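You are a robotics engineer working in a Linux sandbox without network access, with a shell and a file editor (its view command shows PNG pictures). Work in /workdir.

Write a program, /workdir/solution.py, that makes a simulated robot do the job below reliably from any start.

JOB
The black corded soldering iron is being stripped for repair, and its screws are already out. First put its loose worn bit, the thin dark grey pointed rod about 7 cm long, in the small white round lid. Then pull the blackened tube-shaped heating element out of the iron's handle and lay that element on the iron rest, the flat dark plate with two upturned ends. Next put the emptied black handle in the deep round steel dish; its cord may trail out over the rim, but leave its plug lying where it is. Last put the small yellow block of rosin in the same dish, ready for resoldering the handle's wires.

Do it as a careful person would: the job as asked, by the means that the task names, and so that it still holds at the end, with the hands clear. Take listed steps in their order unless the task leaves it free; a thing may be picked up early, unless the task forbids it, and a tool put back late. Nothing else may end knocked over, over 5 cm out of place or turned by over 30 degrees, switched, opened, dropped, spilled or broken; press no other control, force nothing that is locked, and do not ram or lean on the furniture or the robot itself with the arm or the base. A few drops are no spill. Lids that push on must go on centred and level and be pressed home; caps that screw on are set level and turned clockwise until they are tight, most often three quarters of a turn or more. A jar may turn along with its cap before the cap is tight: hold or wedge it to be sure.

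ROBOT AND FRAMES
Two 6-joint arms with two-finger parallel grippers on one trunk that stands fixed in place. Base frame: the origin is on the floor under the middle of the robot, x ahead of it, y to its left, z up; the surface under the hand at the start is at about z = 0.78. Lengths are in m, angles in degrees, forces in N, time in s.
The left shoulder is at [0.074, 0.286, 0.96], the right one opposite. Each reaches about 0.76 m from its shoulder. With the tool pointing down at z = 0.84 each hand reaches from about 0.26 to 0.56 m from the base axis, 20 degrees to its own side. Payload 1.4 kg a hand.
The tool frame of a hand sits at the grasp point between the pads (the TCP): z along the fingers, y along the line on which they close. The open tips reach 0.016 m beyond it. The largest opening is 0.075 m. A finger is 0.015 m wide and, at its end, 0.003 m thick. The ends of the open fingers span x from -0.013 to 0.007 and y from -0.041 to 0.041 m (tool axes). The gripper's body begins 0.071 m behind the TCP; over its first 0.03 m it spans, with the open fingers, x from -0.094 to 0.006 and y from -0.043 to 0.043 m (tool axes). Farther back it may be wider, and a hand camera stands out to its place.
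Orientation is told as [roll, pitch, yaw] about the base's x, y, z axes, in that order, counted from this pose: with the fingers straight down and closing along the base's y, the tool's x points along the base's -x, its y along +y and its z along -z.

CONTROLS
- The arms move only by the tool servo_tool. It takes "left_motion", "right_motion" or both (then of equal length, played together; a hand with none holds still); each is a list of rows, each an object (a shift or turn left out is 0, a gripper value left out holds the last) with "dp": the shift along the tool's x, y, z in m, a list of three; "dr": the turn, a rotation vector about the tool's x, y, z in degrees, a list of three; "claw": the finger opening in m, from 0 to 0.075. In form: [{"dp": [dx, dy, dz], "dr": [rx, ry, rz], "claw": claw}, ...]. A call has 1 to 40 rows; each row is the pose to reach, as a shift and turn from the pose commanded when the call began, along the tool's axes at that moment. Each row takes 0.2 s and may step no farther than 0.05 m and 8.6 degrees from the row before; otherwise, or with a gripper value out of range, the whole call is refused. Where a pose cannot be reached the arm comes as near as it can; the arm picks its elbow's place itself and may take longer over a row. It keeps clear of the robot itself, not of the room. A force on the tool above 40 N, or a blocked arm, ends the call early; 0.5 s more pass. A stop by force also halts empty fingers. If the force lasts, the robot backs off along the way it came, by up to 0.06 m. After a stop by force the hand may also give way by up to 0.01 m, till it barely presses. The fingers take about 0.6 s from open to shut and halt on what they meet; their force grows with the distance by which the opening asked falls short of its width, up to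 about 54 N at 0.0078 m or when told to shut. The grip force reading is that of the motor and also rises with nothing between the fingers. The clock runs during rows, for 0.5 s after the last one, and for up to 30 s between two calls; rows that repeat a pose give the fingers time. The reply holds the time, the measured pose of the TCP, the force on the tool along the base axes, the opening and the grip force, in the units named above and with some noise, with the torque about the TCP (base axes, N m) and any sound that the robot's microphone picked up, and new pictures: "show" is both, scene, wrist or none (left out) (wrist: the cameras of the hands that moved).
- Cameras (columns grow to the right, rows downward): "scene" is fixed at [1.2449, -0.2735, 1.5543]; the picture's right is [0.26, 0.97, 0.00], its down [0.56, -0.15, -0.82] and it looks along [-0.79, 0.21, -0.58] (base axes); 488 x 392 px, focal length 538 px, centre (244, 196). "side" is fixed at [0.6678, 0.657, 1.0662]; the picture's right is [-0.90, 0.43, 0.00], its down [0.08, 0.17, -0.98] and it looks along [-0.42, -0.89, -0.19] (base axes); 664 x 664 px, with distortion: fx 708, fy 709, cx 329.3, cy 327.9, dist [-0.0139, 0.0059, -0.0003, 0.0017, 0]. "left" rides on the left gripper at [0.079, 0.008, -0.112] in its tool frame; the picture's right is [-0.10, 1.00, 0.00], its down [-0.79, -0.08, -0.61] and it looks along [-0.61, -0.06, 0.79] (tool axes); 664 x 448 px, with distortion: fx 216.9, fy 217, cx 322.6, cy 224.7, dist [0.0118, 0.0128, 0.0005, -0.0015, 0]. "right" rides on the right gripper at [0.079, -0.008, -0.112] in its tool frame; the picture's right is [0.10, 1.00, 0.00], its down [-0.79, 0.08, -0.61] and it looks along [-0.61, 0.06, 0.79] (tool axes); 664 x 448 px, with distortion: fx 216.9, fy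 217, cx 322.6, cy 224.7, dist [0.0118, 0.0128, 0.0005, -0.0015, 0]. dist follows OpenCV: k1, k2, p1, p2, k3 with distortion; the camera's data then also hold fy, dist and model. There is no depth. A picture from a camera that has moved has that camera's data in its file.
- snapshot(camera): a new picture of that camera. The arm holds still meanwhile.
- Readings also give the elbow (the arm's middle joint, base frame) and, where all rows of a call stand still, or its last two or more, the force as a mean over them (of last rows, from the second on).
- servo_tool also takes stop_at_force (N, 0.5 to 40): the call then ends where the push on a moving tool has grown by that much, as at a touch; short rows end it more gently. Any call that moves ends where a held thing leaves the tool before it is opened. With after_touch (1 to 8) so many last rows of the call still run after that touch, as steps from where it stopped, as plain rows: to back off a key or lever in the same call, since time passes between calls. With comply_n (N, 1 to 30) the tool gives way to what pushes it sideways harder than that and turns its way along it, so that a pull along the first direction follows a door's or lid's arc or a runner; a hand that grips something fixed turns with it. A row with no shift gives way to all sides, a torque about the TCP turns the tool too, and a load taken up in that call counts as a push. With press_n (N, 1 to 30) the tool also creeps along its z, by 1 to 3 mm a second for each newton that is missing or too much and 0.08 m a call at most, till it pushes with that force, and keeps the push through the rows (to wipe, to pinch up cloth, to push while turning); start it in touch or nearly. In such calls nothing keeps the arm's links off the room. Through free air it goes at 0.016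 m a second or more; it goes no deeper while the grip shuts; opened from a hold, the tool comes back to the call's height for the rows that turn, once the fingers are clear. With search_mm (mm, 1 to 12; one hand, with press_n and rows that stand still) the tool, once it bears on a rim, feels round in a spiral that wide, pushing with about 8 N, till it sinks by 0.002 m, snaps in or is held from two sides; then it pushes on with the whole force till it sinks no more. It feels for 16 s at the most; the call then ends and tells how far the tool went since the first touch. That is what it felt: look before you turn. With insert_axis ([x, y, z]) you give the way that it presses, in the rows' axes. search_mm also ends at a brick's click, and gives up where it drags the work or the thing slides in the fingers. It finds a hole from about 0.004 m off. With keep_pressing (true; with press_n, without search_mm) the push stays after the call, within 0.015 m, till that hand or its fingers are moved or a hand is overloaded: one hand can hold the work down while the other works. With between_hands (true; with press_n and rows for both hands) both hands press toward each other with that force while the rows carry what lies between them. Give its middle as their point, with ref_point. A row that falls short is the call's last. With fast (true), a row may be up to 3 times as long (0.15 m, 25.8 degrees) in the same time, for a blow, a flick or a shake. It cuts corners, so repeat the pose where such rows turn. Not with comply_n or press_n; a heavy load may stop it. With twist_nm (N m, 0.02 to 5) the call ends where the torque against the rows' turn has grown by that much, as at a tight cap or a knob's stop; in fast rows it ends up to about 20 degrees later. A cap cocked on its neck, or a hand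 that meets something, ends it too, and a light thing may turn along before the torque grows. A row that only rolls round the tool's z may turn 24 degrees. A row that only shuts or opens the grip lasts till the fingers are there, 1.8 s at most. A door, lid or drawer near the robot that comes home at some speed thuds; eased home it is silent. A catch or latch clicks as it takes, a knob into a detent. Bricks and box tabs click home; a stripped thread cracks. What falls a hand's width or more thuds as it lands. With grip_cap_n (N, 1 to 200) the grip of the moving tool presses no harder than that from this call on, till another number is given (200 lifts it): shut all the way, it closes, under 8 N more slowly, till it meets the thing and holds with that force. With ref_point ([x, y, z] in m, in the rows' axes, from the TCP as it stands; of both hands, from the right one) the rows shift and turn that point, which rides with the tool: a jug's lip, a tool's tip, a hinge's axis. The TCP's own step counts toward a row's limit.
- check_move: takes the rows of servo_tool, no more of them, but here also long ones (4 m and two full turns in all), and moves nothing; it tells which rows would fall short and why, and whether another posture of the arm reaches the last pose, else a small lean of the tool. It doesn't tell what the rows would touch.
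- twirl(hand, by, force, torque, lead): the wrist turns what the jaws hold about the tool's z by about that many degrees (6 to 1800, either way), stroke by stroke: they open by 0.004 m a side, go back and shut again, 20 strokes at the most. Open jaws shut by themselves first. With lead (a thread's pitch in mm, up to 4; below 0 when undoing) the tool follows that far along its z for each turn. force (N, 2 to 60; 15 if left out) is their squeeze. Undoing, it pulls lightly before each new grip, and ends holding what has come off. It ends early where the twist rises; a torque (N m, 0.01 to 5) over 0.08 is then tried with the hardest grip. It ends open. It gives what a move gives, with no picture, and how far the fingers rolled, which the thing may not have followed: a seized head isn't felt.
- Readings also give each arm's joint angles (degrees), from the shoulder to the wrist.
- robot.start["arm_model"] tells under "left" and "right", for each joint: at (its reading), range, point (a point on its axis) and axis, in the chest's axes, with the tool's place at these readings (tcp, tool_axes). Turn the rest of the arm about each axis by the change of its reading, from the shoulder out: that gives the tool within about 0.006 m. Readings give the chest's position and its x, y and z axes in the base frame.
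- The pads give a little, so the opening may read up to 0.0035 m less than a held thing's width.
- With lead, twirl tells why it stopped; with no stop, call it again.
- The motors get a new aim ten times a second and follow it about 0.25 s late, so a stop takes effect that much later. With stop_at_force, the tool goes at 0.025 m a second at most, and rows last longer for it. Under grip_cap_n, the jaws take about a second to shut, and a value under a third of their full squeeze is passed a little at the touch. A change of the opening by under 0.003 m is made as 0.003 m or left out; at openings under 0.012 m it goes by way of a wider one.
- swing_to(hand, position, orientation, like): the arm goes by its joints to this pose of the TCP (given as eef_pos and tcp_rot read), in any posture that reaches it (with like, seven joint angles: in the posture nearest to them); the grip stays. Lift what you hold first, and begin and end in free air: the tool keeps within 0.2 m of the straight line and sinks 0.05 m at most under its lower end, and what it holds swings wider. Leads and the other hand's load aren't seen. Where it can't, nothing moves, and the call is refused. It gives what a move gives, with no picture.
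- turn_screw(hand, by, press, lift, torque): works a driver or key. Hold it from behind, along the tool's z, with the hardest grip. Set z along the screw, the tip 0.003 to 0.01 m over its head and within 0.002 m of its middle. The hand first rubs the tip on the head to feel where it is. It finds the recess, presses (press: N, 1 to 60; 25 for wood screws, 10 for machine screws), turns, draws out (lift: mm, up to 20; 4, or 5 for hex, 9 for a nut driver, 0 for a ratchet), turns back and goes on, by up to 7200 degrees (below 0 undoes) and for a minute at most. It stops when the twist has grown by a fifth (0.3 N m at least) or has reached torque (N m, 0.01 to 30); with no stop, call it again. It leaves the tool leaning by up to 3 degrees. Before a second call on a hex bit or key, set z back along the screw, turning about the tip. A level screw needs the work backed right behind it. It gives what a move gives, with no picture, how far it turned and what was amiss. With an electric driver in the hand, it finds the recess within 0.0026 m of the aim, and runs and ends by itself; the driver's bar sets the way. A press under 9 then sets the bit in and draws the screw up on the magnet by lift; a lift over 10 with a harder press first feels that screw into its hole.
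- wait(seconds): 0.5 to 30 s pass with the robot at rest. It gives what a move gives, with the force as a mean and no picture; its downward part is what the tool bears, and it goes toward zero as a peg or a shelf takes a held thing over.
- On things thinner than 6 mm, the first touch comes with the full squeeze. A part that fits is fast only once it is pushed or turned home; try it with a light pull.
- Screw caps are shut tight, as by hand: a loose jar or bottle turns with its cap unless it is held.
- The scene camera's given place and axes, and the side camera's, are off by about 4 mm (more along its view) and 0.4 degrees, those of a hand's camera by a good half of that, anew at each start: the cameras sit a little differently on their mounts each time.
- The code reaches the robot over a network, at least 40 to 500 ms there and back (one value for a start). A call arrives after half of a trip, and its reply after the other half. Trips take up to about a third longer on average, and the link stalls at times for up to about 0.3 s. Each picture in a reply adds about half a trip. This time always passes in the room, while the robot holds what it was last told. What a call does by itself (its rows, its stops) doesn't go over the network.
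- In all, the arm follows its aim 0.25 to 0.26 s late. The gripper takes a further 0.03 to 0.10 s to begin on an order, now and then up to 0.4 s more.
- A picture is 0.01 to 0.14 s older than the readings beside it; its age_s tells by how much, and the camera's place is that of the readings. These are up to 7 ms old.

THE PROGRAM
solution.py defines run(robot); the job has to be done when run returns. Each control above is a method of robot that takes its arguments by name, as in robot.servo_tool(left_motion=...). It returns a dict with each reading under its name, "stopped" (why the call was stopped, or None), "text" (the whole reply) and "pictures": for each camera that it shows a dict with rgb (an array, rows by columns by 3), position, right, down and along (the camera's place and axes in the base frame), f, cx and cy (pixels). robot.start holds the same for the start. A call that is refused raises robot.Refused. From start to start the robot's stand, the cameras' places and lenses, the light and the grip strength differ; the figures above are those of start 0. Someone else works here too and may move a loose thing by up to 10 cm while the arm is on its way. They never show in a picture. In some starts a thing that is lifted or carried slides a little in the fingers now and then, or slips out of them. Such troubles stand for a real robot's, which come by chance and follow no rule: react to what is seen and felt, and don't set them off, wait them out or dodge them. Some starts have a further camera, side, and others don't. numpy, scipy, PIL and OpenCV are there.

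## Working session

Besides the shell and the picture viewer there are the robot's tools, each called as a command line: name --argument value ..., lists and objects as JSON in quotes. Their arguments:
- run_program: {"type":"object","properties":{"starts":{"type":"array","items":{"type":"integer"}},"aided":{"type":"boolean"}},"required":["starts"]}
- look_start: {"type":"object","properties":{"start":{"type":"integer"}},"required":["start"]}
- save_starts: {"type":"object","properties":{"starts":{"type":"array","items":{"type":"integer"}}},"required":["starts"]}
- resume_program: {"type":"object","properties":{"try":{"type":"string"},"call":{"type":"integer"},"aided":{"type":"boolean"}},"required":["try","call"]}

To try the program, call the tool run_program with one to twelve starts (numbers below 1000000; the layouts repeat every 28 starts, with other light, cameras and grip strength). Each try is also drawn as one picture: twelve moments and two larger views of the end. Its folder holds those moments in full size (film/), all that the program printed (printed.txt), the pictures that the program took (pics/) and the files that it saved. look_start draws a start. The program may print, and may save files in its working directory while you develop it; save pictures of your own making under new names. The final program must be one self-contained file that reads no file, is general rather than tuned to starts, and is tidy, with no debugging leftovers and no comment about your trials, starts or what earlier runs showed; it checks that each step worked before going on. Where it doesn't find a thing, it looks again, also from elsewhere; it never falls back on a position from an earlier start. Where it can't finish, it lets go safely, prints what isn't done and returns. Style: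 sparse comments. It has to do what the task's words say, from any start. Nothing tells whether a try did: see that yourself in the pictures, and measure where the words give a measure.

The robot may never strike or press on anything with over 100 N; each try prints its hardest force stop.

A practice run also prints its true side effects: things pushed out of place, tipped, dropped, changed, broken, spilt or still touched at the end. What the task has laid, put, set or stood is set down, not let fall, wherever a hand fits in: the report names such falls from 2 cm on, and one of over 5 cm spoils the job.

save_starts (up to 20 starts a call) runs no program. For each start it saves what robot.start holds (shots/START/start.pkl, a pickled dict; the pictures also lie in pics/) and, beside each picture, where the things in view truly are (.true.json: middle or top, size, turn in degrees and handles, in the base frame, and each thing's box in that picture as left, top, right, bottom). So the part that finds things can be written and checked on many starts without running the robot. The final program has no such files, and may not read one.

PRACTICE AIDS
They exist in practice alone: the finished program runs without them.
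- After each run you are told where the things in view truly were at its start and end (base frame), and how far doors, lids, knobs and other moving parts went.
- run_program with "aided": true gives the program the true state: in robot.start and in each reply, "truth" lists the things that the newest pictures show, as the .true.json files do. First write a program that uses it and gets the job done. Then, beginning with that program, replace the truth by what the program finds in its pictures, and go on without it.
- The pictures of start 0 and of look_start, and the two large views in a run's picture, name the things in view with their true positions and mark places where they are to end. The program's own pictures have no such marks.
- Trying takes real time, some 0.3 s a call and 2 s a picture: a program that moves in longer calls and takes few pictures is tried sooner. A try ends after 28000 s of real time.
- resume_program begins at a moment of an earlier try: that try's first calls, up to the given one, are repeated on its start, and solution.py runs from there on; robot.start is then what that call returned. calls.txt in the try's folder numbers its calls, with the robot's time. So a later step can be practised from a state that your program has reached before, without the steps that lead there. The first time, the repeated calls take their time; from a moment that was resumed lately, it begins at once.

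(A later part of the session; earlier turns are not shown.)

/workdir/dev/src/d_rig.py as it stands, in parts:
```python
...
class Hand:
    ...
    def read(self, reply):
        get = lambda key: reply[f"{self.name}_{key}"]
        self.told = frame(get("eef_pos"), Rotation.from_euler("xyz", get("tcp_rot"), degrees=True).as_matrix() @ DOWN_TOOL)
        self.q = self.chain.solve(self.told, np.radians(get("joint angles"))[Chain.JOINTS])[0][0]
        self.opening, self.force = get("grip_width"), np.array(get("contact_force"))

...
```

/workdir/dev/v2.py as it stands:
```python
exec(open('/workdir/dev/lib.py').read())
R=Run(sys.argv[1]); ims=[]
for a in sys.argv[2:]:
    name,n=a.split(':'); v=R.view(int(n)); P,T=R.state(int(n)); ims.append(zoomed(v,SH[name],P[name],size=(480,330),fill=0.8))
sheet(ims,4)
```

View /workdir/runs/006_start2/film.png

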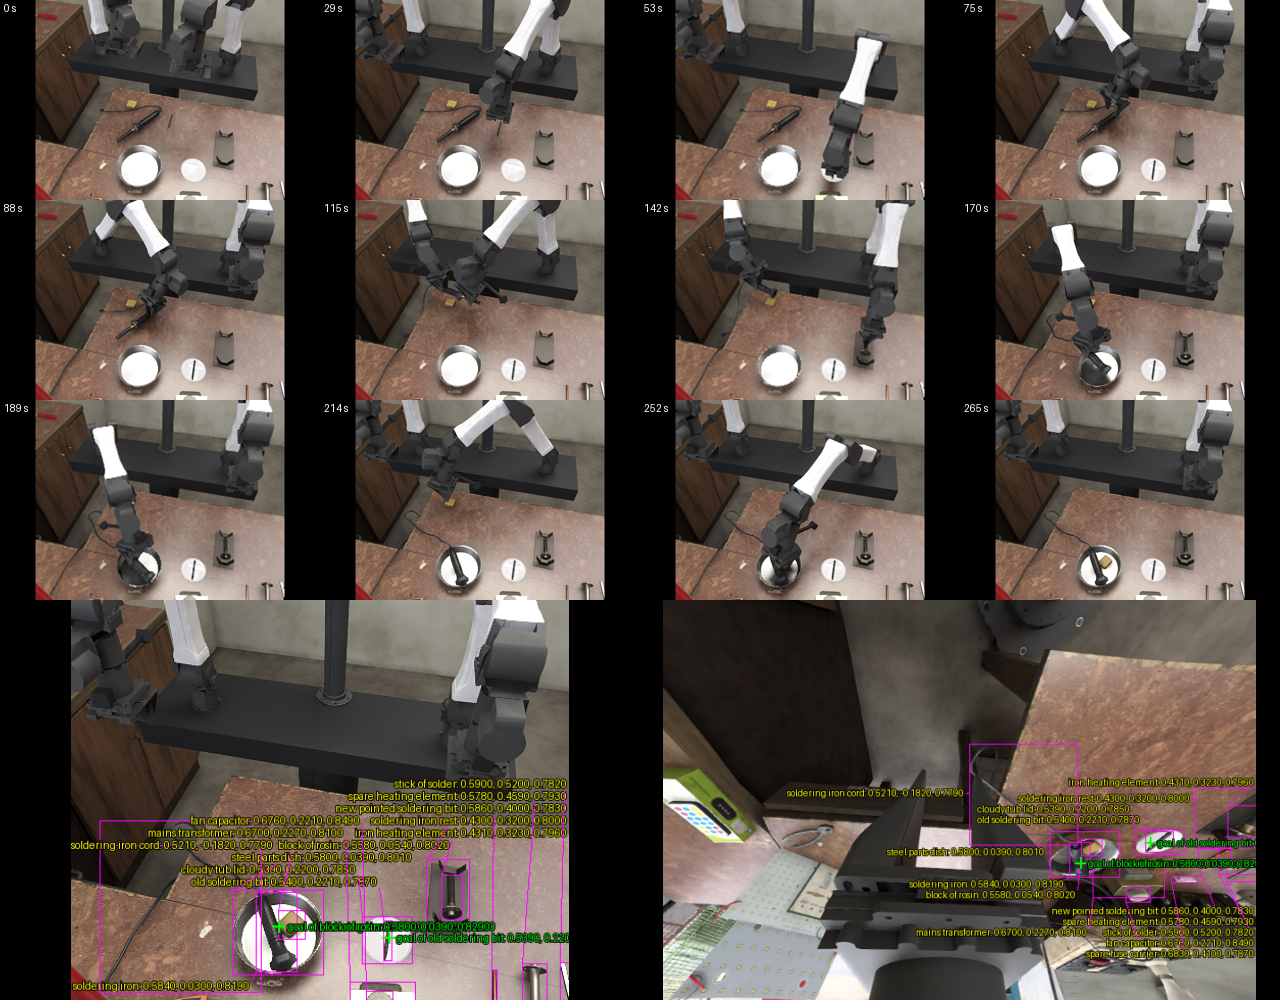

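```bash
cd /workdir; for s in 0 1 2; do echo == $s; grep -B16 -A6 'heard' runs/006_start$s/printed.txt | cut -c1-170; done; python3 - <<'E'
import re,numpy as np,glob
for f in sorted(glob.glob('runs/006*/printed.txt')):
    M=[(int(m[1]),np.array(m[2].split(),float)) for m in re.finditer(r'rows=(\d+).*miss=\[(.*?)\]',open(f).read())]
    print(f,'long',np.round([np.linalg.norm(b) for a,b in M if a>=5],0))
    print('short',np.round([np.linalg.norm(b) for a,b in M if a<5],0))
E
```

```text
== 0
   [89] t=109.6 left rows=2 pos=[336.5  -4.5 844.7] rot=[-1.2, -36.0, -118.5] F=[-0.7, -5.4, 1.3] w=13.7  miss=[-1.5 -5.6  1.2]
   [89] t=109.6 right rows=2 pos=[ 261.6 -117.5  845.9] rot=[2.8, -20.6, 56.3] F=[-0.5, 3.7, -3.0] w=24.2  miss=[4.6 5.2 2.2]
   [90] t=110.9 left rows=3 pos=[337.   -2.1 844.4] rot=[-1.5, -35.9, -118.2] F=[-1.3, -5.8, 0.1] w=13.7  miss=[-1.4 -3.9  0.9]
   [90] t=110.9 right rows=3 pos=[ 261.9 -116.4  845.9] rot=[3.1, -20.9, 56.3] F=[2.3, 4.5, -0.5] w=24.2  miss=[5.3 6.9 2.2]
   [91] t=112.3 left rows=3 pos=[337.1  -1.3 844.6] rot=[-1.4, -35.9, -118.1] F=[2.4, -8.1, -0.3] w=13.7  miss=[-1.6 -3.6  1.1]
   [91] t=112.3 right rows=3 pos=[ 261.3 -117.2  845.8] rot=[3.1, -20.7, 56.4] F=[4.1, 6.3, -0.7] w=24.2  miss=[5.  6.6 2.1]
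   [92] t=113.6 left rows=3 pos=[337.4  -0.9 845.3] rot=[-1.6, -35.9, -118.1] F=[-4.7, -5.8, -0.8] w=13.7  miss=[-1.7 -4.   1.8]
   [92] t=113.6 right rows=3 pos=[ 260.8 -117.6  847.1] rot=[3.1, -20.8, 56.4] F=[4.8, 8.8, -2.0] w=24.2  miss=[4.9 7.  3.5]
   [93] t=114.9 left rows=3 pos=[337.4  -0.3 845.1] rot=[-1.7, -35.8, -118.0] F=[-4.3, -6.1, -1.0] w=13.7  miss=[-2.  -3.8  1.5]
   [93] t=114.9 right rows=3 pos=[ 260.6 -117.6  846.8] rot=[3.1, -20.8, 56.4] F=[3.6, 6.2, -2.1] w=24.2  miss=[5.  7.4 3.2]
   [94] t=116.2 left rows=3 pos=[338.1  -0.5 845. ] rot=[-1.5, -35.8, -118.2] F=[-2.8, -8.5, -0.3] w=13.7  miss=[-1.4 -4.3  1.4]
   [94] t=116.2 right rows=3 pos=[ 260.5 -118.   846.6] rot=[3.0, -20.8, 56.5] F=[3.7, 8.4, -0.2] w=24.2  miss=[5.1 7.3 3. ]
   [95] t=117.4 left rows=3 pos=[338.3  -0.3 844.8] rot=[-1.4, -35.9, -118.2] F=[-2.4, -9.4, 0.8] w=13.7  miss=[-1.4 -4.3  1.2]
   [95] t=117.4 right rows=3 pos=[ 260.4 -118.6  846.2] rot=[2.9, -20.8, 56.5] F=[1.2, 8.2, -1.4] w=24.2  miss=[5.1 6.9 2.6]
   [96] t=118.7 left rows=3 pos=[338.5   0.  844.8] rot=[-1.5, -35.8, -118.2] F=[-7.2, -9.9, -1.1] w=13.7  miss=[-1.4 -4.4  1.2]
   [96] t=118.7 right rows=3 pos=[ 260.1 -118.6  846.3] rot=[2.9, -20.8, 56.6] F=[4.5, 10.8, -0.7] w=24.2  miss=[5.  7.3 2.7]
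   [97] t=120.0 left rows=3 pos=[353.2  43.7 834.7] rot=[-3.4, -27.6, -115.5] F=[1.2, -0.6, 0.1] w=13.7  miss=[13.2 39.1 -8.9] heard=pop
   [97] t=120.0 right rows=3 pos=[ 213.1 -180.7  832. ] rot=[3.0, -3.9, 56.7] F=[-0.1, 1.5, -0.4] w=24.2  miss=[-41.9 -54.6 -11.6] heard=pop
   [98] t=121.8 left rows=6 pos=[349.6  20.5 843.5] rot=[-1.5, -34.8, -118.2] F=[-2.6, 1.0, -1.0] w=13.7  miss=[ 0.6  0.7 -0.3]
   [98] t=121.8 right rows=6 pos=[ 244.7 -142.9  842.9] rot=[2.9, -18.4, 55.9] F=[0.3, 0.6, -1.0] w=24.2  miss=[-1.4 -1.7 -0. ]
     look[99] left located=True shift=[-0.3 -0.3 -0.2] 0.1deg keys=14
     look[100] right located=True shift=[ 0.3  0.1 -0.8] 0.1deg keys=14
       rosin [ 250.2 -178.8  788. ] h=-0 s=0 err=[1.2 2.2 0. ] [0.38, 0.49] 
       HELD element [342.1  10.  835. ] h=60 s=4 err=[-1.9  3.  -1. ] [0.49] in_hand [-10.2   0.   15.3] -38.4
== 1
   [96] t=157.3 left rows=1 pos=[310.1  -7.1 850.8] rot=[2.4, -30.2, -107.5] F=[1.4, -1.0, -0.4] w=37.3 
   [97] t=158.9 left rows=3 pos=[309.7  -7.4 850.9] rot=[2.4, -30.1, -107.5] F=[0.3, 0.0, -0.2] w=13.5 
   [98] t=160.8 left rows=4 pos=[309.7  -8.3 853.7] rot=[3.0, -31.5, -108.0] F=[1.3, -5.4, -0.3] w=13.5  miss=[-2.  -7.6  3.2]
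   [98] t=160.8 right rows=4 pos=[ 272.5 -136.3  844.1] rot=[2.5, -34.2, 74.1] F=[-1.8, 2.3, -2.9] w=24.1  miss=[1.  3.3 1.5]
   [99] t=162.6 left rows=4 pos=[310.6  -8.4 853.4] rot=[3.0, -32.1, -108.1] F=[-0.5, -5.5, 0.4] w=13.5  miss=[-1.5 -9.   3. ]
   [99] t=162.6 right rows=4 pos=[ 273.5 -137.6  844.5] rot=[2.6, -34.6, 74.3] F=[1.0, 5.6, -3.0] w=24.1  miss=[2.3 3.2 1.8]
   [100] t=164.3 left rows=3 pos=[311.   -6.6 853.8] rot=[2.7, -31.9, -108.2] F=[-6.7, -1.0, 0.0] w=13.5  miss=[-1.2 -7.7  3.4]
   [100] t=164.3 right rows=3 pos=[ 274.2 -137.3  845.2] rot=[2.5, -34.9, 74.1] F=[4.7, 6.4, -3.4] w=24.1  miss=[3.2 4.1 2.5]
   [101] t=165.9 left rows=3 pos=[311.3  -6.4 854. ] rot=[2.9, -31.9, -108.4] F=[-2.7, -7.3, 1.0] w=13.5  miss=[-1.1 -8.2  3.7]
   [101] t=165.9 right rows=3 pos=[ 274.4 -137.8  845.4] rot=[2.3, -34.8, 74.2] F=[2.2, 6.8, -1.5] w=24.1  miss=[3.6 4.2 2.6]
   [102] t=167.6 left rows=3 pos=[311.7  -5.7 853.9] rot=[2.9, -31.9, -108.5] F=[-0.3, -10.4, 1.4] w=13.5  miss=[-0.8 -7.8  3.6]
   [102] t=167.6 right rows=3 pos=[ 275.  -138.4  845.3] rot=[2.0, -34.7, 74.3] F=[2.9, 6.7, -3.3] w=24.1  miss=[4.3 4.  2.5]
   [103] t=169.2 left rows=3 pos=[311.8  -5.3 853.6] rot=[3.0, -31.9, -108.5] F=[-1.8, -9.4, 1.5] w=13.5  miss=[-0.9 -8.   3.3]
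   [103] t=169.2 right rows=3 pos=[ 275.  -138.8  845.2] rot=[2.1, -34.7, 74.3] F=[3.8, 9.4, -3.5] w=24.1  miss=[4.5 4.1 2.3]
   [104] t=170.8 left rows=3 pos=[312.2  -4.8 854.1] rot=[3.1, -31.9, -108.6] F=[-3.5, -11.7, 2.3] w=13.5  miss=[-0.6 -7.9  3.8]
   [104] t=170.8 right rows=3 pos=[ 274.5 -139.7  846. ] rot=[2.0, -34.9, 74.4] F=[3.4, 9.9, -3.8] w=24.1  miss=[4.1 3.6 3.1]
   [105] t=172.4 left rows=3 pos=[318.1  52.3 837.3] rot=[0.2, -20.4, -103.3] F=[0.2, 1.4, 0.6] w=13.5  miss=[  5.1  48.5 -12.9] heard=pop
   [105] t=172.4 right rows=3 pos=[ 250.4 -161.5  834.8] rot=[5.9, -27.9, 72.4] F=[-0.4, 1.7, 0.4] w=24.1  miss=[-19.8 -17.4  -8.2] heard=pop
   [106] t=174.4 left rows=5 pos=[317.8  23.5 847.5] rot=[2.5, -29.6, -107.5] F=[0.6, -1.1, -0.8] w=13.5  miss=[-0.5  2.  -1.6]
   [106] t=174.4 right rows=5 pos=[ 262.9 -161.7  844.9] rot=[2.9, -33.6, 73.7] F=[1.0, 0.9, -1.2] w=24.1  miss=[-2.1 -0.3  0.4]
     look[107] left located=True shift=[-2.1 -2.1 -0.1] 0.3deg keys=12
     look[108] right located=True shift=[-0.3 -0.1  0.9] 0.2deg keys=12
       HELD element [312.   15.8 837. ] h=74 s=-2 err=[-2.  -3.2  1. ] [0.45] in_hand [-12.3   0.   11.1] -25.2
       HELD handle [ 268.6 -140.4  845.3] h=74 s=-6 err=[ 0.6 -3.4  1.3] [0.55] in_hand [-16.9   0.   14.6] 39.7
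== 2
   [99] t=118.4 left rows=1 pos=[308.3  11.7 853.7] rot=[3.0, -24.3, -109.2] F=[1.1, -0.2, -1.7] w=37.2  miss=[-0.2 -1.3 -0.4]
   [100] t=119.7 left rows=3 pos=[308.7  11.3 853.8] rot=[3.2, -24.3, -109.3] F=[2.3, -1.6, -0.2] w=13.7 
   [101] t=121.2 left rows=4 pos=[309.4  10.8 856. ] rot=[3.4, -25.3, -109.3] F=[3.2, -5.3, 0.0] w=13.7  miss=[-1.2 -7.3  2.1]
   [101] t=121.2 right rows=4 pos=[ 269.4 -131.2  845.6] rot=[3.9, -36.2, 72.8] F=[3.0, 4.5, -2.5] w=24.0  miss=[1.  4.2 0.9]
   [102] t=122.4 left rows=3 pos=[310.9   9.6 856.5] rot=[4.0, -26.4, -109.6] F=[1.6, -6.7, -0.6] w=13.7  miss=[-0.  -9.6  2.6]
   [102] t=122.4 right rows=3 pos=[ 270.4 -133.9  846.4] rot=[3.5, -36.3, 73.1] F=[1.6, 4.6, -2.4] w=24.0  miss=[2.3 2.6 1.7]
   [103] t=123.7 left rows=3 pos=[311.3  10.8 856.9] rot=[4.1, -26.6, -109.9] F=[-0.3, -6.1, -0.2] w=13.7  miss=[ 0.1 -9.2  3. ]
   [103] t=123.7 right rows=3 pos=[ 271.3 -134.2  847.5] rot=[3.2, -36.8, 73.3] F=[4.7, 4.1, -1.8] w=24.0  miss=[3.4 3.1 2.8]
   [104] t=125.0 left rows=3 pos=[311.8  11.6 857. ] rot=[4.2, -26.4, -110.3] F=[-2.6, -7.1, 0.2] w=13.7  miss=[ 0.5 -9.   3.1]
   [104] t=125.0 right rows=3 pos=[ 271.8 -134.4  847. ] rot=[2.7, -37.1, 73.5] F=[3.9, 8.1, -2.3] w=24.0  miss=[4.1 3.5 2.3]
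   [105] t=126.3 left rows=3 pos=[311.3  12.8 857.8] rot=[3.8, -26.1, -110.2] F=[-0.2, -9.5, -0.5] w=13.7  miss=[-0.2 -8.3  3.9]
   [105] t=126.3 right rows=3 pos=[ 271.4 -134.   847.5] rot=[3.1, -37.3, 73.3] F=[1.3, 7.7, -2.8] w=24.0  miss=[3.8 4.3 2.8]
   [106] t=127.6 left rows=3 pos=[312.   14.  857.7] rot=[3.8, -26.1, -110.2] F=[-1.0, -11.2, 1.0] w=13.7  miss=[ 0.4 -7.5  3.8]
   [106] t=127.6 right rows=3 pos=[ 272.3 -134.   848. ] rot=[3.5, -36.8, 73.1] F=[0.1, 8.1, -1.9] w=24.0  miss=[4.8 4.7 3.3]
   [107] t=128.9 left rows=3 pos=[312.   14.5 857.2] rot=[3.8, -26.0, -110.2] F=[-2.2, -11.6, 1.4] w=13.7  miss=[ 0.3 -7.5  3.3]
   [107] t=128.9 right rows=3 pos=[ 272.  -134.4  847.5] rot=[3.3, -36.9, 73.3] F=[5.5, 9.6, -3.9] w=24.0  miss=[4.7 4.8 2.7]
   [108] t=130.1 left rows=3 pos=[306.5  80.4 838.7] rot=[-1.7, -12.1, -105.8] F=[1.9, -2.4, 0.5] w=13.7  miss=[ -5.3  58.  -15.2] heard=pop
   [108] t=130.1 right rows=3 pos=[ 240.3 -166.9  830. ] rot=[7.4, -28.3, 70.7] F=[-1.1, 1.0, -1.6] w=24.0  miss=[-26.9 -27.3 -14.8] heard=pop
   [109] t=132.0 left rows=6 pos=[318.3  40.4 855.5] rot=[3.5, -24.1, -109.5] F=[2.6, -2.5, -1.3] w=13.7  miss=[ 1.4 -0.1  1.4]
   [109] t=132.0 right rows=6 pos=[ 259.7 -158.7  845.6] rot=[3.7, -35.6, 72.7] F=[2.1, 1.6, -1.5] w=24.0  miss=[-2.3 -1.6  0.4]
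     look[110] left located=True shift=[-1.5 -1.1  0.1] 0.3deg keys=12
     look[111] right located=True shift=[-0.  -0.5  1. ] 0.1deg keys=12
       HELD element [309.9  26.2 848.3] h=74 s=-0 err=[-2.1 -3.8  2.3] [0.5] in_hand [-12.7  -0.   13.1] -24.0
       HELD handle [ 263.9 -129.   846.2] h=74 s=-3 err=[-4.1 -2.   1.2] [0.62] in_hand [-19.7  -0.   16.6] 38.6
runs/006_start0/printed.txt long [ 1.  2.  2.  1.  1.  2.  1.  1.  1.  2.  1.  1.  2.  1.  1.  4.  5.  1.
  1.  1.  2.  5.  3.  2.  2.  4.  1.  5.  7.  2.  2.  3.  2.  3.  2.  8.
 14.  1.  3.]
short [ 2.  1.  2.  1.  1.  3.  1.  1.  6.  5.  6.  7.  4.  9.  4.  9.  5.  9.
  5.  9.  5.  9.  5.  9.  5.  9. 42. 70.  3.  1.  1.  4.  7.  2.  0.  6.
  3.  4.  1.  2.  2.  0.  3.  1.  2.  1. 10. 10.  9.]
runs/006_start1/printed.txt long [ 4.  1.  0.  2.  4.  2.  2.  2.  1.  1.  2.  1.  2.  1.  3.  6.  5.  7.
  3.  2.  3.  2.  2.  3.  2.  4.  8.  5.  8.  2.  3.  2.  1.  4.  1.  7.
  7. 15. 16.  2.]
short [ 1.  1.  1.  1.  4.  4.  1.  2.  2.  1.  1.  0.  2.  2.  1.  1.  8.  4.
 10.  4.  9.  6.  9.  6.  9.  6.  9.  7.  9.  6. 50. 28.  1.  0.  1.  1.
  3.  3.  6.  1.  5.  4.  5.  1.  1. 16.  1. 10. 10.  9.]
runs/006_start2/printed.txt long [ 2.  1.  3.  2.  2.  1.  1.  2.  1.  2.  3.  2.  3.  3.  4.  1.  9.  7.
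  2.  1.  2.  3.  3.  4.  2.  1.  1.  9. 15.  1.  6. 11.  3.  3.  2.  4.
  2.  9. 16.  1.  4.]
short [ 3.  2.  2.  2.  2.  1.  2.  2.  2.  1.  2.  1.  3.  1.  2.  4.  1.  1.
  2.  2.  1.  8.  4. 10.  4. 10.  5. 10.  6.  9.  6.  8.  7.  8.  7. 60.
 41.  2.  1.  1.  3.  1.  1.  4.  2.  2.  2.  8.  7.  7.  2.  3.  1.  1.
  2.  4.  1. 10. 12. 12.]
```

```bash
cd /workdir; python3 dev/v2.py 006_start2 rosin:191 rosin:192 rosin:193 rosin:203 rosin:209 rosin:210 rosin:211 handle:209 handle:210 handle:211 handle:191 handle:192 element:209 element:210 element:211 element:110
```

```text
<string>:52: RuntimeWarning: divide by zero encountered in scalar divide
```

View /workdir/dev/m1.png

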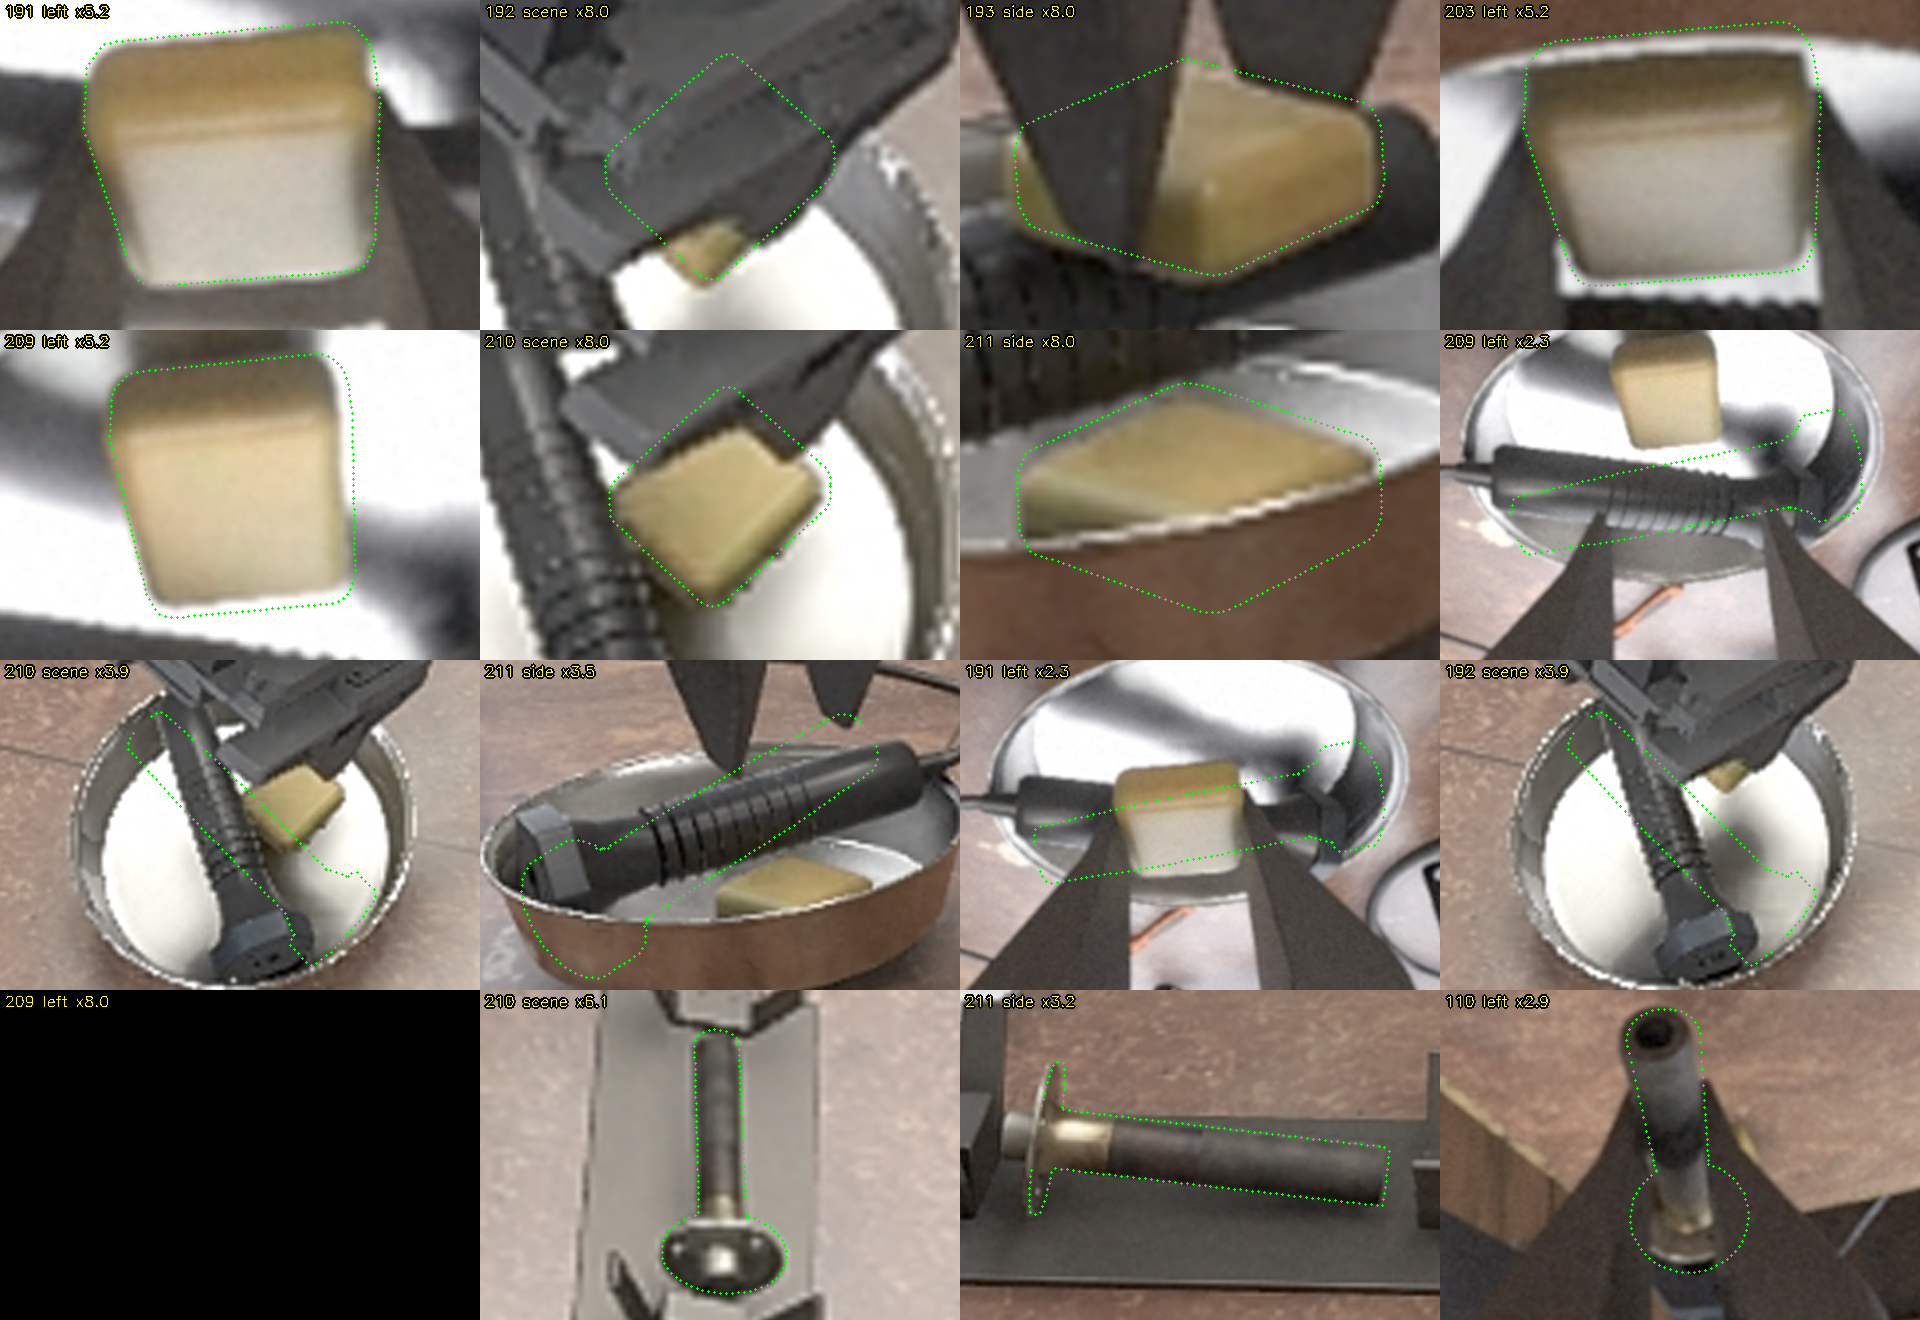

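```bash
cd /workdir; ls; ls dev dev/src; wc -l dev/src/*.py; cat dev/src/a_base.py dev/src/b_view.py
```

```text
dev
pics
runs
shots
solution.py
start0
dev:
build.py
c1.py
debug_tail.py
f1.py
f2.py
lib.py
m1.png
m2.png
mont.py
o1.py
o2.py
o3.py
p1.py
p2.py
poses3.pkl
s1.py
src
summ.py
summ.txt
summ2.py
t1.py
t2.py
t3.py
tile.py
v.py
v2.py
zoom.py

dev/src:
a_base.py
b_view.py
c_shapes.py
d_rig.py
e_plan.py
f_job.py
  175 dev/src/a_base.py
  192 dev/src/b_view.py
  231 dev/src/c_shapes.py
  271 dev/src/d_rig.py
  109 dev/src/e_plan.py
  290 dev/src/f_job.py
 1268 total
"""Strip a soldering iron: bit to the lid, element to the rest, handle and rosin to the dish.

The hand cameras are located from the grain of the bench, which also gives the true pose of each
hand. Things are found by fitting their outlines, and are looked at again before and after each move.
"""
import functools
import itertools

import cv2
import numpy as np
from scipy.ndimage import maximum_filter1d, uniform_filter1d
from scipy.spatial import ConvexHull, cKDTree
from scipy.spatial.transform import Rotation

BENCH = 0.78
PLATFORM_FRONT, PLATFORM_TOP = 0.162, 0.9
UP = np.array([0.0, 0.0, 1.0])
DOWN_TOOL = np.diag([-1.0, 1.0, -1.0])
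SIDES = {"left": 1, "right": -1}
FULL_OPEN = 0.075
TIP_CORNERS = np.array([[0.005, 0.0, 0.016], [-0.0055, 0.0, 0.016]])


class Setback(Exception):
    """A step did not work out and may be tried again."""


# ---------------------------------------------------------------- geometry

def turn(vector):
    return Rotation.from_rotvec(vector).as_matrix()


def turn_of(matrix):
    return Rotation.from_matrix(matrix).as_rotvec()


def about(axis, degrees):
    return turn(np.eye(3)["xyz".index(axis)] * np.radians(degrees))


def frame(position=(0, 0, 0), rotation=np.eye(3)):
    pose = np.eye(4)
    pose[:3, :3], pose[:3, 3] = rotation, position
    return pose


def frame_of_axes(position, axes):
    u, _, v = np.linalg.svd(np.array(axes, float).T)
    return frame(position, u @ v)


def inverse(pose):
    return frame(-pose[:3, :3].T @ pose[:3, 3], pose[:3, :3].T)


def moved(pose, points):
    """Points carried by a pose, or by each pose of a stack."""
    return np.asarray(points) @ np.swapaxes(pose[..., :3, :3], -1, -2) + (pose[:, None, :3, 3] if pose.ndim > 2 else pose[:3, 3])


def shifted(pose, by):
    pose = pose.copy()
    pose[..., :3, 3] += by
    return pose


def nudged(pose, twist):
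    return frame(pose[:3, 3] + twist[:3], turn(twist[3:]) @ pose[:3, :3])


def twist_between(a, b):
    return np.r_[b[:3, 3] - a[:3, 3], turn_of(b[:3, :3] @ a[:3, :3].T)]


def apart(a, b):
    """Distance in metres and angle in degrees between two poses."""
    twist = twist_between(a, b)
    return np.linalg.norm(twist[:3]), np.degrees(np.linalg.norm(twist[3:]))


def heading(pose):
    return np.degrees(np.arctan2(pose[1, 0], pose[0, 0]))


def skew(v):
    return np.cross(np.eye(3), np.asarray(v)[..., None, :])


def tool_pose(position, yaw=0.0, lean=0.0):
    """Fingers down, leaning forward by `lean` towards the heading `yaw`."""
    return frame(position, about("z", yaw) @ about("y", -lean) @ DOWN_TOOL)


def box(xs, ys, zs):
    return np.array(list(itertools.product(xs, ys, zs)), float)


def hand_parts(opening):
    """Convex pieces of a gripper in its tool frame, fingers first."""
    blade = [(0.007, 0.016, 0.003), (-0.005, 0.016, 0.003), (-0.05, -0.035, 0.012),
             (0.009, -0.058, 0.028), (-0.05, -0.058, 0.028)]
    heel = [(-0.05, -0.035, 0.012), (-0.092, -0.05, 0.02), (-0.092, -0.07, 0.028),
            (0.009, -0.07, 0.028), (0.009, -0.056, 0.028)]
    parts = [np.array([[x, side * (opening / 2 + y), z] for x, z, thick in corners for y in (0, thick)])
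             for corners in (blade, heel) for side in (1, -1)]
    return parts + [box((-0.094, 0.009), (-0.047, 0.047), (-0.06, -0.088)),
                    box((-0.09, -0.012), (-0.03, 0.03), (-0.08, -0.2))]


CAMERA_PARTS = [box((-0.015, 0.08), (-0.01, 0.01), (-0.117, -0.127)),
                box((0.072, 0.103), (-0.02, 0.02), (-0.107, -0.139))]


class Chain:
    """Kinematics of one arm, for many poses at a time."""

    JOINTS = [0, 1, 3, 4, 5, 6]

    def __init__(self, model, reading):
        chest = frame_of_axes(reading["chest position"], reading["chest axes"])
        pick = lambda key: np.array(model[key], float)[self.JOINTS]
        self.at, self.range = np.radians(pick("at")), np.radians(pick("range"))
        self.points = moved(chest, pick("point"))
        self.axes = pick("axis") @ chest[:3, :3].T
        self.axes /= np.linalg.norm(self.axes, axis=1)[:, None]
        self.tool = chest @ frame_of_axes(model["tcp"], model["tool_axes"])

    def forward(self, q):
        """Tool poses, Jacobians and the points and axes of the joints."""
        q = np.atleast_2d(q)
        pose = np.tile(np.eye(4), (len(q), 1, 1))
        points, axes = [], []
        for i, (point, axis) in enumerate(zip(self.points, self.axes)):
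            points.append(pose[:, :3, :3] @ point + pose[:, :3, 3])
            axes.append(pose[:, :3, :3] @ axis)
            step = np.tile(np.eye(4), (len(q), 1, 1))
            step[:, :3, :3] = turn(np.outer(q[:, i] - self.at[i], axis))
            step[:, :3, 3] = point - step[:, :3, :3] @ point
            pose = pose @ step
        pose = pose @ self.tool
        points, axes = np.stack(points, 1), np.stack(axes, 1)
        jacobian = np.concatenate([np.cross(axes, pose[:, None, :3, 3] - points), axes], 2)
        return pose, jacobian.transpose(0, 2, 1), points, axes

    def guess(self, poses):
        reach = poses[:, :2, 3] - self.points[0, :2]
        bearing = np.arctan2(reach[:, 1], reach[:, 0])
        yaw = np.arctan2(-poses[:, 0, 1], poses[:, 1, 1])
        q = np.tile(np.radians([0, 20, 95, 50, 90, 0]), (len(poses), 1))
        q[:, 0] = bearing * np.sign(self.axes[0, 2])
        q[:, 5] = ((bearing - yaw + np.pi) % (2 * np.pi) - np.pi) * np.sign(self.axes[0, 2])
        return q

    def solve(self, poses, seed=None):
        """Joint angles for the poses, regardless of their limits, and whether each pose is met."""
        poses = np.reshape(poses, (-1, 4, 4))
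        q = self.guess(poses) if seed is None else np.array(np.broadcast_to(seed, (len(poses), 6)))
        for _ in range(20):
            now, jacobian, _, _ = self.forward(q)
            error = np.c_[poses[:, :3, 3] - now[:, :3, 3],
                          turn_of(poses[:, :3, :3] @ now[:, :3, :3].transpose(0, 2, 1))]
            met = np.abs(error).max(1) < 1e-4
            if met.all():
                break
            back = jacobian.transpose(0, 2, 1)
            step = np.linalg.solve(back @ jacobian + 1e-5 * np.eye(6), back @ error[..., None])[..., 0]
            q += step / np.maximum(1, np.abs(step).max(1, keepdims=True) / 0.4)
        return q, met

    def margin(self, q):
        """Degrees left to the nearest joint limit; a nearly straight elbow counts as one."""
        low = self.range[:, 0].copy()
        low[2] = np.radians(22)
        return np.degrees(np.minimum(q - low, self.range[:, 1] - q).min(-1))


# ---------------------------------------------------------------- pictures and the bench's grain

MAP_ORIGIN = np.array([0.10, -0.52])
MAP_SIZE = (752, 1184)
MAP_STEP = 0.001
CELL = 8


def map_points(index, height=0.0):
    xy = MAP_ORIGIN + np.asarray(index) * MAP_STEP
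    return np.concatenate([xy, np.full(xy.shape[:-1] + (1,), BENCH + height)], -1)


def blur(image, sigma):
    return cv2.GaussianBlur(image, (0, 0), sigma)


def disc(radius):
    return cv2.getStructuringElement(cv2.MORPH_ELLIPSE, (2 * radius + 1,) * 2)


def sample(image, pixels, border=0.0):
    """Bilinear look-up at an array of (column, row) positions."""
    flat = np.clip(pixels, -9, 9000).astype(np.float32).reshape(-1, 2)
    count = len(flat)
    grid = np.resize(flat, (count // 1024 + 1, 1024, 2))
    values = cv2.remap(image, grid, None, cv2.INTER_LINEAR, borderValue=border)
    return values.reshape((-1,) + image.shape[2:])[:count].reshape(pixels.shape[:-1] + image.shape[2:])


class View:
    """One picture, with the pose of its camera as told and as found."""

    def __init__(self, camera, picture):
        self.camera = camera
        self.rgb = np.ascontiguousarray(picture["rgb"])
        self.focal = np.array([picture["f"], picture.get("fy", picture["f"])])
        self.centre = np.array([picture["cx"], picture["cy"]]) - 0.5
        self.dist = np.array(picture.get("dist", np.zeros(5)), float)
        self.told = frame_of_axes(picture["position"], [picture[k] for k in ("right", "down", "along")])
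        self.pose = self.told.copy()
        self.clear = np.ones(self.rgb.shape[:2], np.uint8)
        self.clear_for = {}
        self.located = False
        self.features = {}

    def pixels(self, local):
        x, y = np.moveaxis(local[..., :2] / np.maximum(local[..., 2:], 1e-3), -1, 0)
        k1, k2, p1, p2, k3 = self.dist
        r2 = np.minimum(x * x + y * y, 6)
        gain = 1 + r2 * (k1 + r2 * (k2 + r2 * k3))
        bent = np.stack([x * gain + 2 * p1 * x * y + p2 * (r2 + 2 * x * x),
                         y * gain + 2 * p2 * x * y + p1 * (r2 + 2 * y * y)], -1)
        return np.clip(bent * self.focal + self.centre, -5000, 5000)

    def local(self, points):
        return (points - self.pose[:3, 3]) @ self.pose[:3, :3]

    def project(self, points):
        return self.pixels(self.local(points))

    def cover(self, parts, margin=0):
        """Mask of the pixels that convex parts (points in the base frame) cover."""
        mask = np.zeros(self.clear.shape, np.uint8)
        for part in parts:
            local = self.local(part)
            if local[:, 2].min() < 0.02:
                pairs = np.array(list(itertools.combinations(local, 2)))
                local = np.concatenate([pairs[:, 0] + t * (pairs[:, 1] - pairs[:, 0]) for t in np.linspace(0, 1, 9)])
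                local = local[local[:, 2] > 0.02]
            if len(local) > 2:
                cv2.fillConvexPoly(mask, cv2.convexHull(np.round(self.pixels(local)).astype(np.int32)), 1)
        return cv2.dilate(mask, disc(margin)) if margin else mask

    def plan_view(self, height=0.0, shrink=1):
        """Pixel positions of the map's points at a height over the bench, and the pixels a millimetre there."""
        rows, columns = (np.arange(n // CELL) * CELL + (CELL - 1) / 2 for n in MAP_SIZE)
        local = self.local(map_points(np.stack(np.meshgrid(rows, columns, indexing="ij"), -1), height))
        pixels = self.pixels(local).astype(np.float32)
        slope = np.stack([np.gradient(pixels, axis=0), np.gradient(pixels, axis=1)], -1) / CELL
        size, area = (slope ** 2).sum((2, 3)), np.abs(np.linalg.det(slope))
        detail = np.sqrt(np.maximum(size - np.sqrt(np.maximum(size ** 2 - 4 * area ** 2, 0)), 0) / 2)
        detail[local[..., 2] < 0.01] = 0
        return cv2.resize(pixels, (MAP_SIZE[1] // shrink, MAP_SIZE[0] // shrink)), detail

    def rectify(self):
        """Lay the grain of the bench out flat, as the present pose sees it."""
        pixels, self.detail = self.plan_view()
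        r, g, b = np.moveaxis(blur(self.rgb.astype(np.float32), 1.5) + 8, -1, 0)
        light = (r + g + b) / 3
        bench = (light > 50) & (light < 255) & ((2 * r > 1.08 * (g + b)) | (light > 150)) & (g - b < 0.25 * light)
        bench = cv2.erode(bench.astype(np.uint8) & self.clear, disc(2))
        seen = cv2.remap(bench, pixels, None, cv2.INTER_NEAREST) * (cv2.resize(self.detail, MAP_SIZE[::-1]) > 0.22)
        seen = seen.astype(np.float32)
        grey = cv2.remap(np.log(self.rgb[..., :2].astype(np.float32).mean(2) + 20), pixels, None, cv2.INTER_CUBIC)
        mean = lambda image, sigma: blur(image * seen, sigma) / (blur(seen, sigma) + 1e-6)
        grain = (mean(grey, 1) - mean(grey, 4)) * seen
        self.grain = (np.clip(grain / (np.sqrt(mean(grain ** 2, 6)) + 0.004), -2.5, 2.5) * 50 + 128.5).astype(np.uint8)
        self.seen = cv2.resize(seen, self.detail.shape[::-1], interpolation=cv2.INTER_AREA)
        self.rectified_at = self.pose.copy()

    def on_bench(self, rays):
        """Where rays meet the bench, and how that changes with the camera's pose."""
        way = rays @ self.pose[:3, :3].T
        reach = way * ((BENCH - self.pose[2, 3]) / way[:, 2:])
        flatten = np.concatenate([np.tile(np.eye(2), (len(way), 1, 1)), -(way[:, :2] / way[:, 2:])[..., None]], 2)
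        return self.pose[:2, 3] + reach[:, :2], np.concatenate([flatten, -flatten @ skew(reach)], 2)


class Link:
    """Spots of the bench's grain that two views share."""

    HALF = 16

    def __init__(self, a, b, reach):
        self.a, self.b = a, b
        shared = cv2.blur(a.seen, (4, 4)) * cv2.blur(b.seen, (4, 4)) > 0.55
        stride = int(np.clip(np.sqrt(shared.sum() / 130), 1, 4))
        spots = np.argwhere(shared[::stride, ::stride]) * stride * CELL
        pairs = np.array([p for p in (self.match(i, j, reach) for i, j in spots) if p]).reshape(-1, 4)
        self.count = 0
        if len(pairs) < 16:
            return
        _, agree = cv2.findHomography(pairs[:, :2].copy(), pairs[:, 2:].copy(), cv2.RANSAC, 1.2 + reach / 35)
        if agree is None or agree.sum() < max(16, 0.3 * len(pairs)):
            return
        pairs = pairs[agree[:, 0] > 0]
        self.count = len(pairs)
        self.rays_a = moved(inverse(a.rectified_at), map_points(pairs[:, :2]))
        self.rays_b = moved(inverse(b.rectified_at), map_points(pairs[:, 2:]))
        cells = tuple((pairs[:, :2] // CELL).astype(int).T)
        coarse = [0.2 / np.maximum(v.detail[cells], 0.2) for v in (a, b)]
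        self.sigma = MAP_STEP * np.sqrt(0.06 + coarse[0] ** 2 + coarse[1] ** 2) / self.heights()

    def heights(self):
        return self.a.pose[2, 3] + self.b.pose[2, 3] - 2 * BENCH

    def match(self, i, j, reach):
        half = self.HALF
        if not (half <= i < MAP_SIZE[0] - half and half <= j < MAP_SIZE[1] - half):
            return None
        top, left = max(i - half - reach, 0), max(j - half - reach, 0)
        c = cv2.matchTemplate(self.b.grain[top:i + half + reach + 1, left:j + half + reach + 1],
                              self.a.grain[i - half:i + half + 1, j - half:j + half + 1], cv2.TM_CCOEFF_NORMED)
        _, best, _, (v, u) = cv2.minMaxLoc(c)
        if best < 0.4 or not (0 < u < c.shape[0] - 1 and 0 < v < c.shape[1] - 1):
            return None
        c = c[u - 1:u + 2, v - 1:v + 2]
        cross = (c[0, 0] + c[2, 2] - c[0, 2] - c[2, 0]) / 4
        bend = np.array([[c[0, 1] + c[2, 1] - 2 * best, cross], [cross, c[1, 0] + c[1, 2] - 2 * best]])
        if np.linalg.eigvalsh(bend)[1] > -0.012:
            return None
        du, dv = -np.linalg.solve(bend, [(c[2, 1] - c[0, 1]) / 2, (c[1, 2] - c[1, 0]) / 2])
        return i, j, top + half + u + du, left + half + v + dv

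    def equations(self, robust):
        """Weighted misfits and their Jacobian by both poses; they do not change with the map's scale."""
        (at_a, by_a), (at_b, by_b) = self.a.on_bench(self.rays_a), self.b.on_bench(self.rays_b)
        misfit, jacobian = at_a - at_b, np.concatenate([by_a, -by_b], 2)
        jacobian[:, :, [2, 8]] -= misfit[..., None] / self.heights()
        weight = 1 / (self.sigma * self.heights())
        if robust:
            weight = weight / np.sqrt(1 + (misfit ** 2).sum(1) * weight ** 2 / 4)
        return (misfit * weight[:, None]).ravel(), (jacobian * weight[:, None, None]).reshape(-1, 12)


def adjust(views, links, prior):
    """Move the views so that their links agree; `prior` gives further misfits and their Jacobian."""
    slot = {view: 6 * i for i, view in enumerate(views)}
    size = 6 * len(views)
    for step in range(6):
        misfit, jacobian = prior(views)
        normal, pull = np.zeros((size + 6, size + 6)), np.zeros(size + 6)
        normal[:size, :size], pull[:size] = jacobian.T @ jacobian, jacobian.T @ misfit
        for link in links:
            misfit, jacobian = link.equations(robust=step > 1)
            index = np.concatenate([slot.get(v, size) + np.arange(6) for v in (link.a, link.b)])
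            normal[np.ix_(index, index)] += jacobian.T @ jacobian
            pull[index] += jacobian.T @ misfit
        for view, twist in zip(views, -np.linalg.solve(normal[:size, :size], pull[:size]).reshape(-1, 6)):
            view.pose = nudged(view.pose, twist)


def best_partners(view, others, count):
    shared = lambda o: (o.seen * view.seen * np.minimum(np.minimum(o.detail, view.detail), 0.8) ** 2).sum()
    return sorted((o for o in others if o is not view), key=shared, reverse=True)[:count]


def link_up(view, partners, reach):
    return [link for link in (Link(view, other, reach) for other in partners) if link.count]
```

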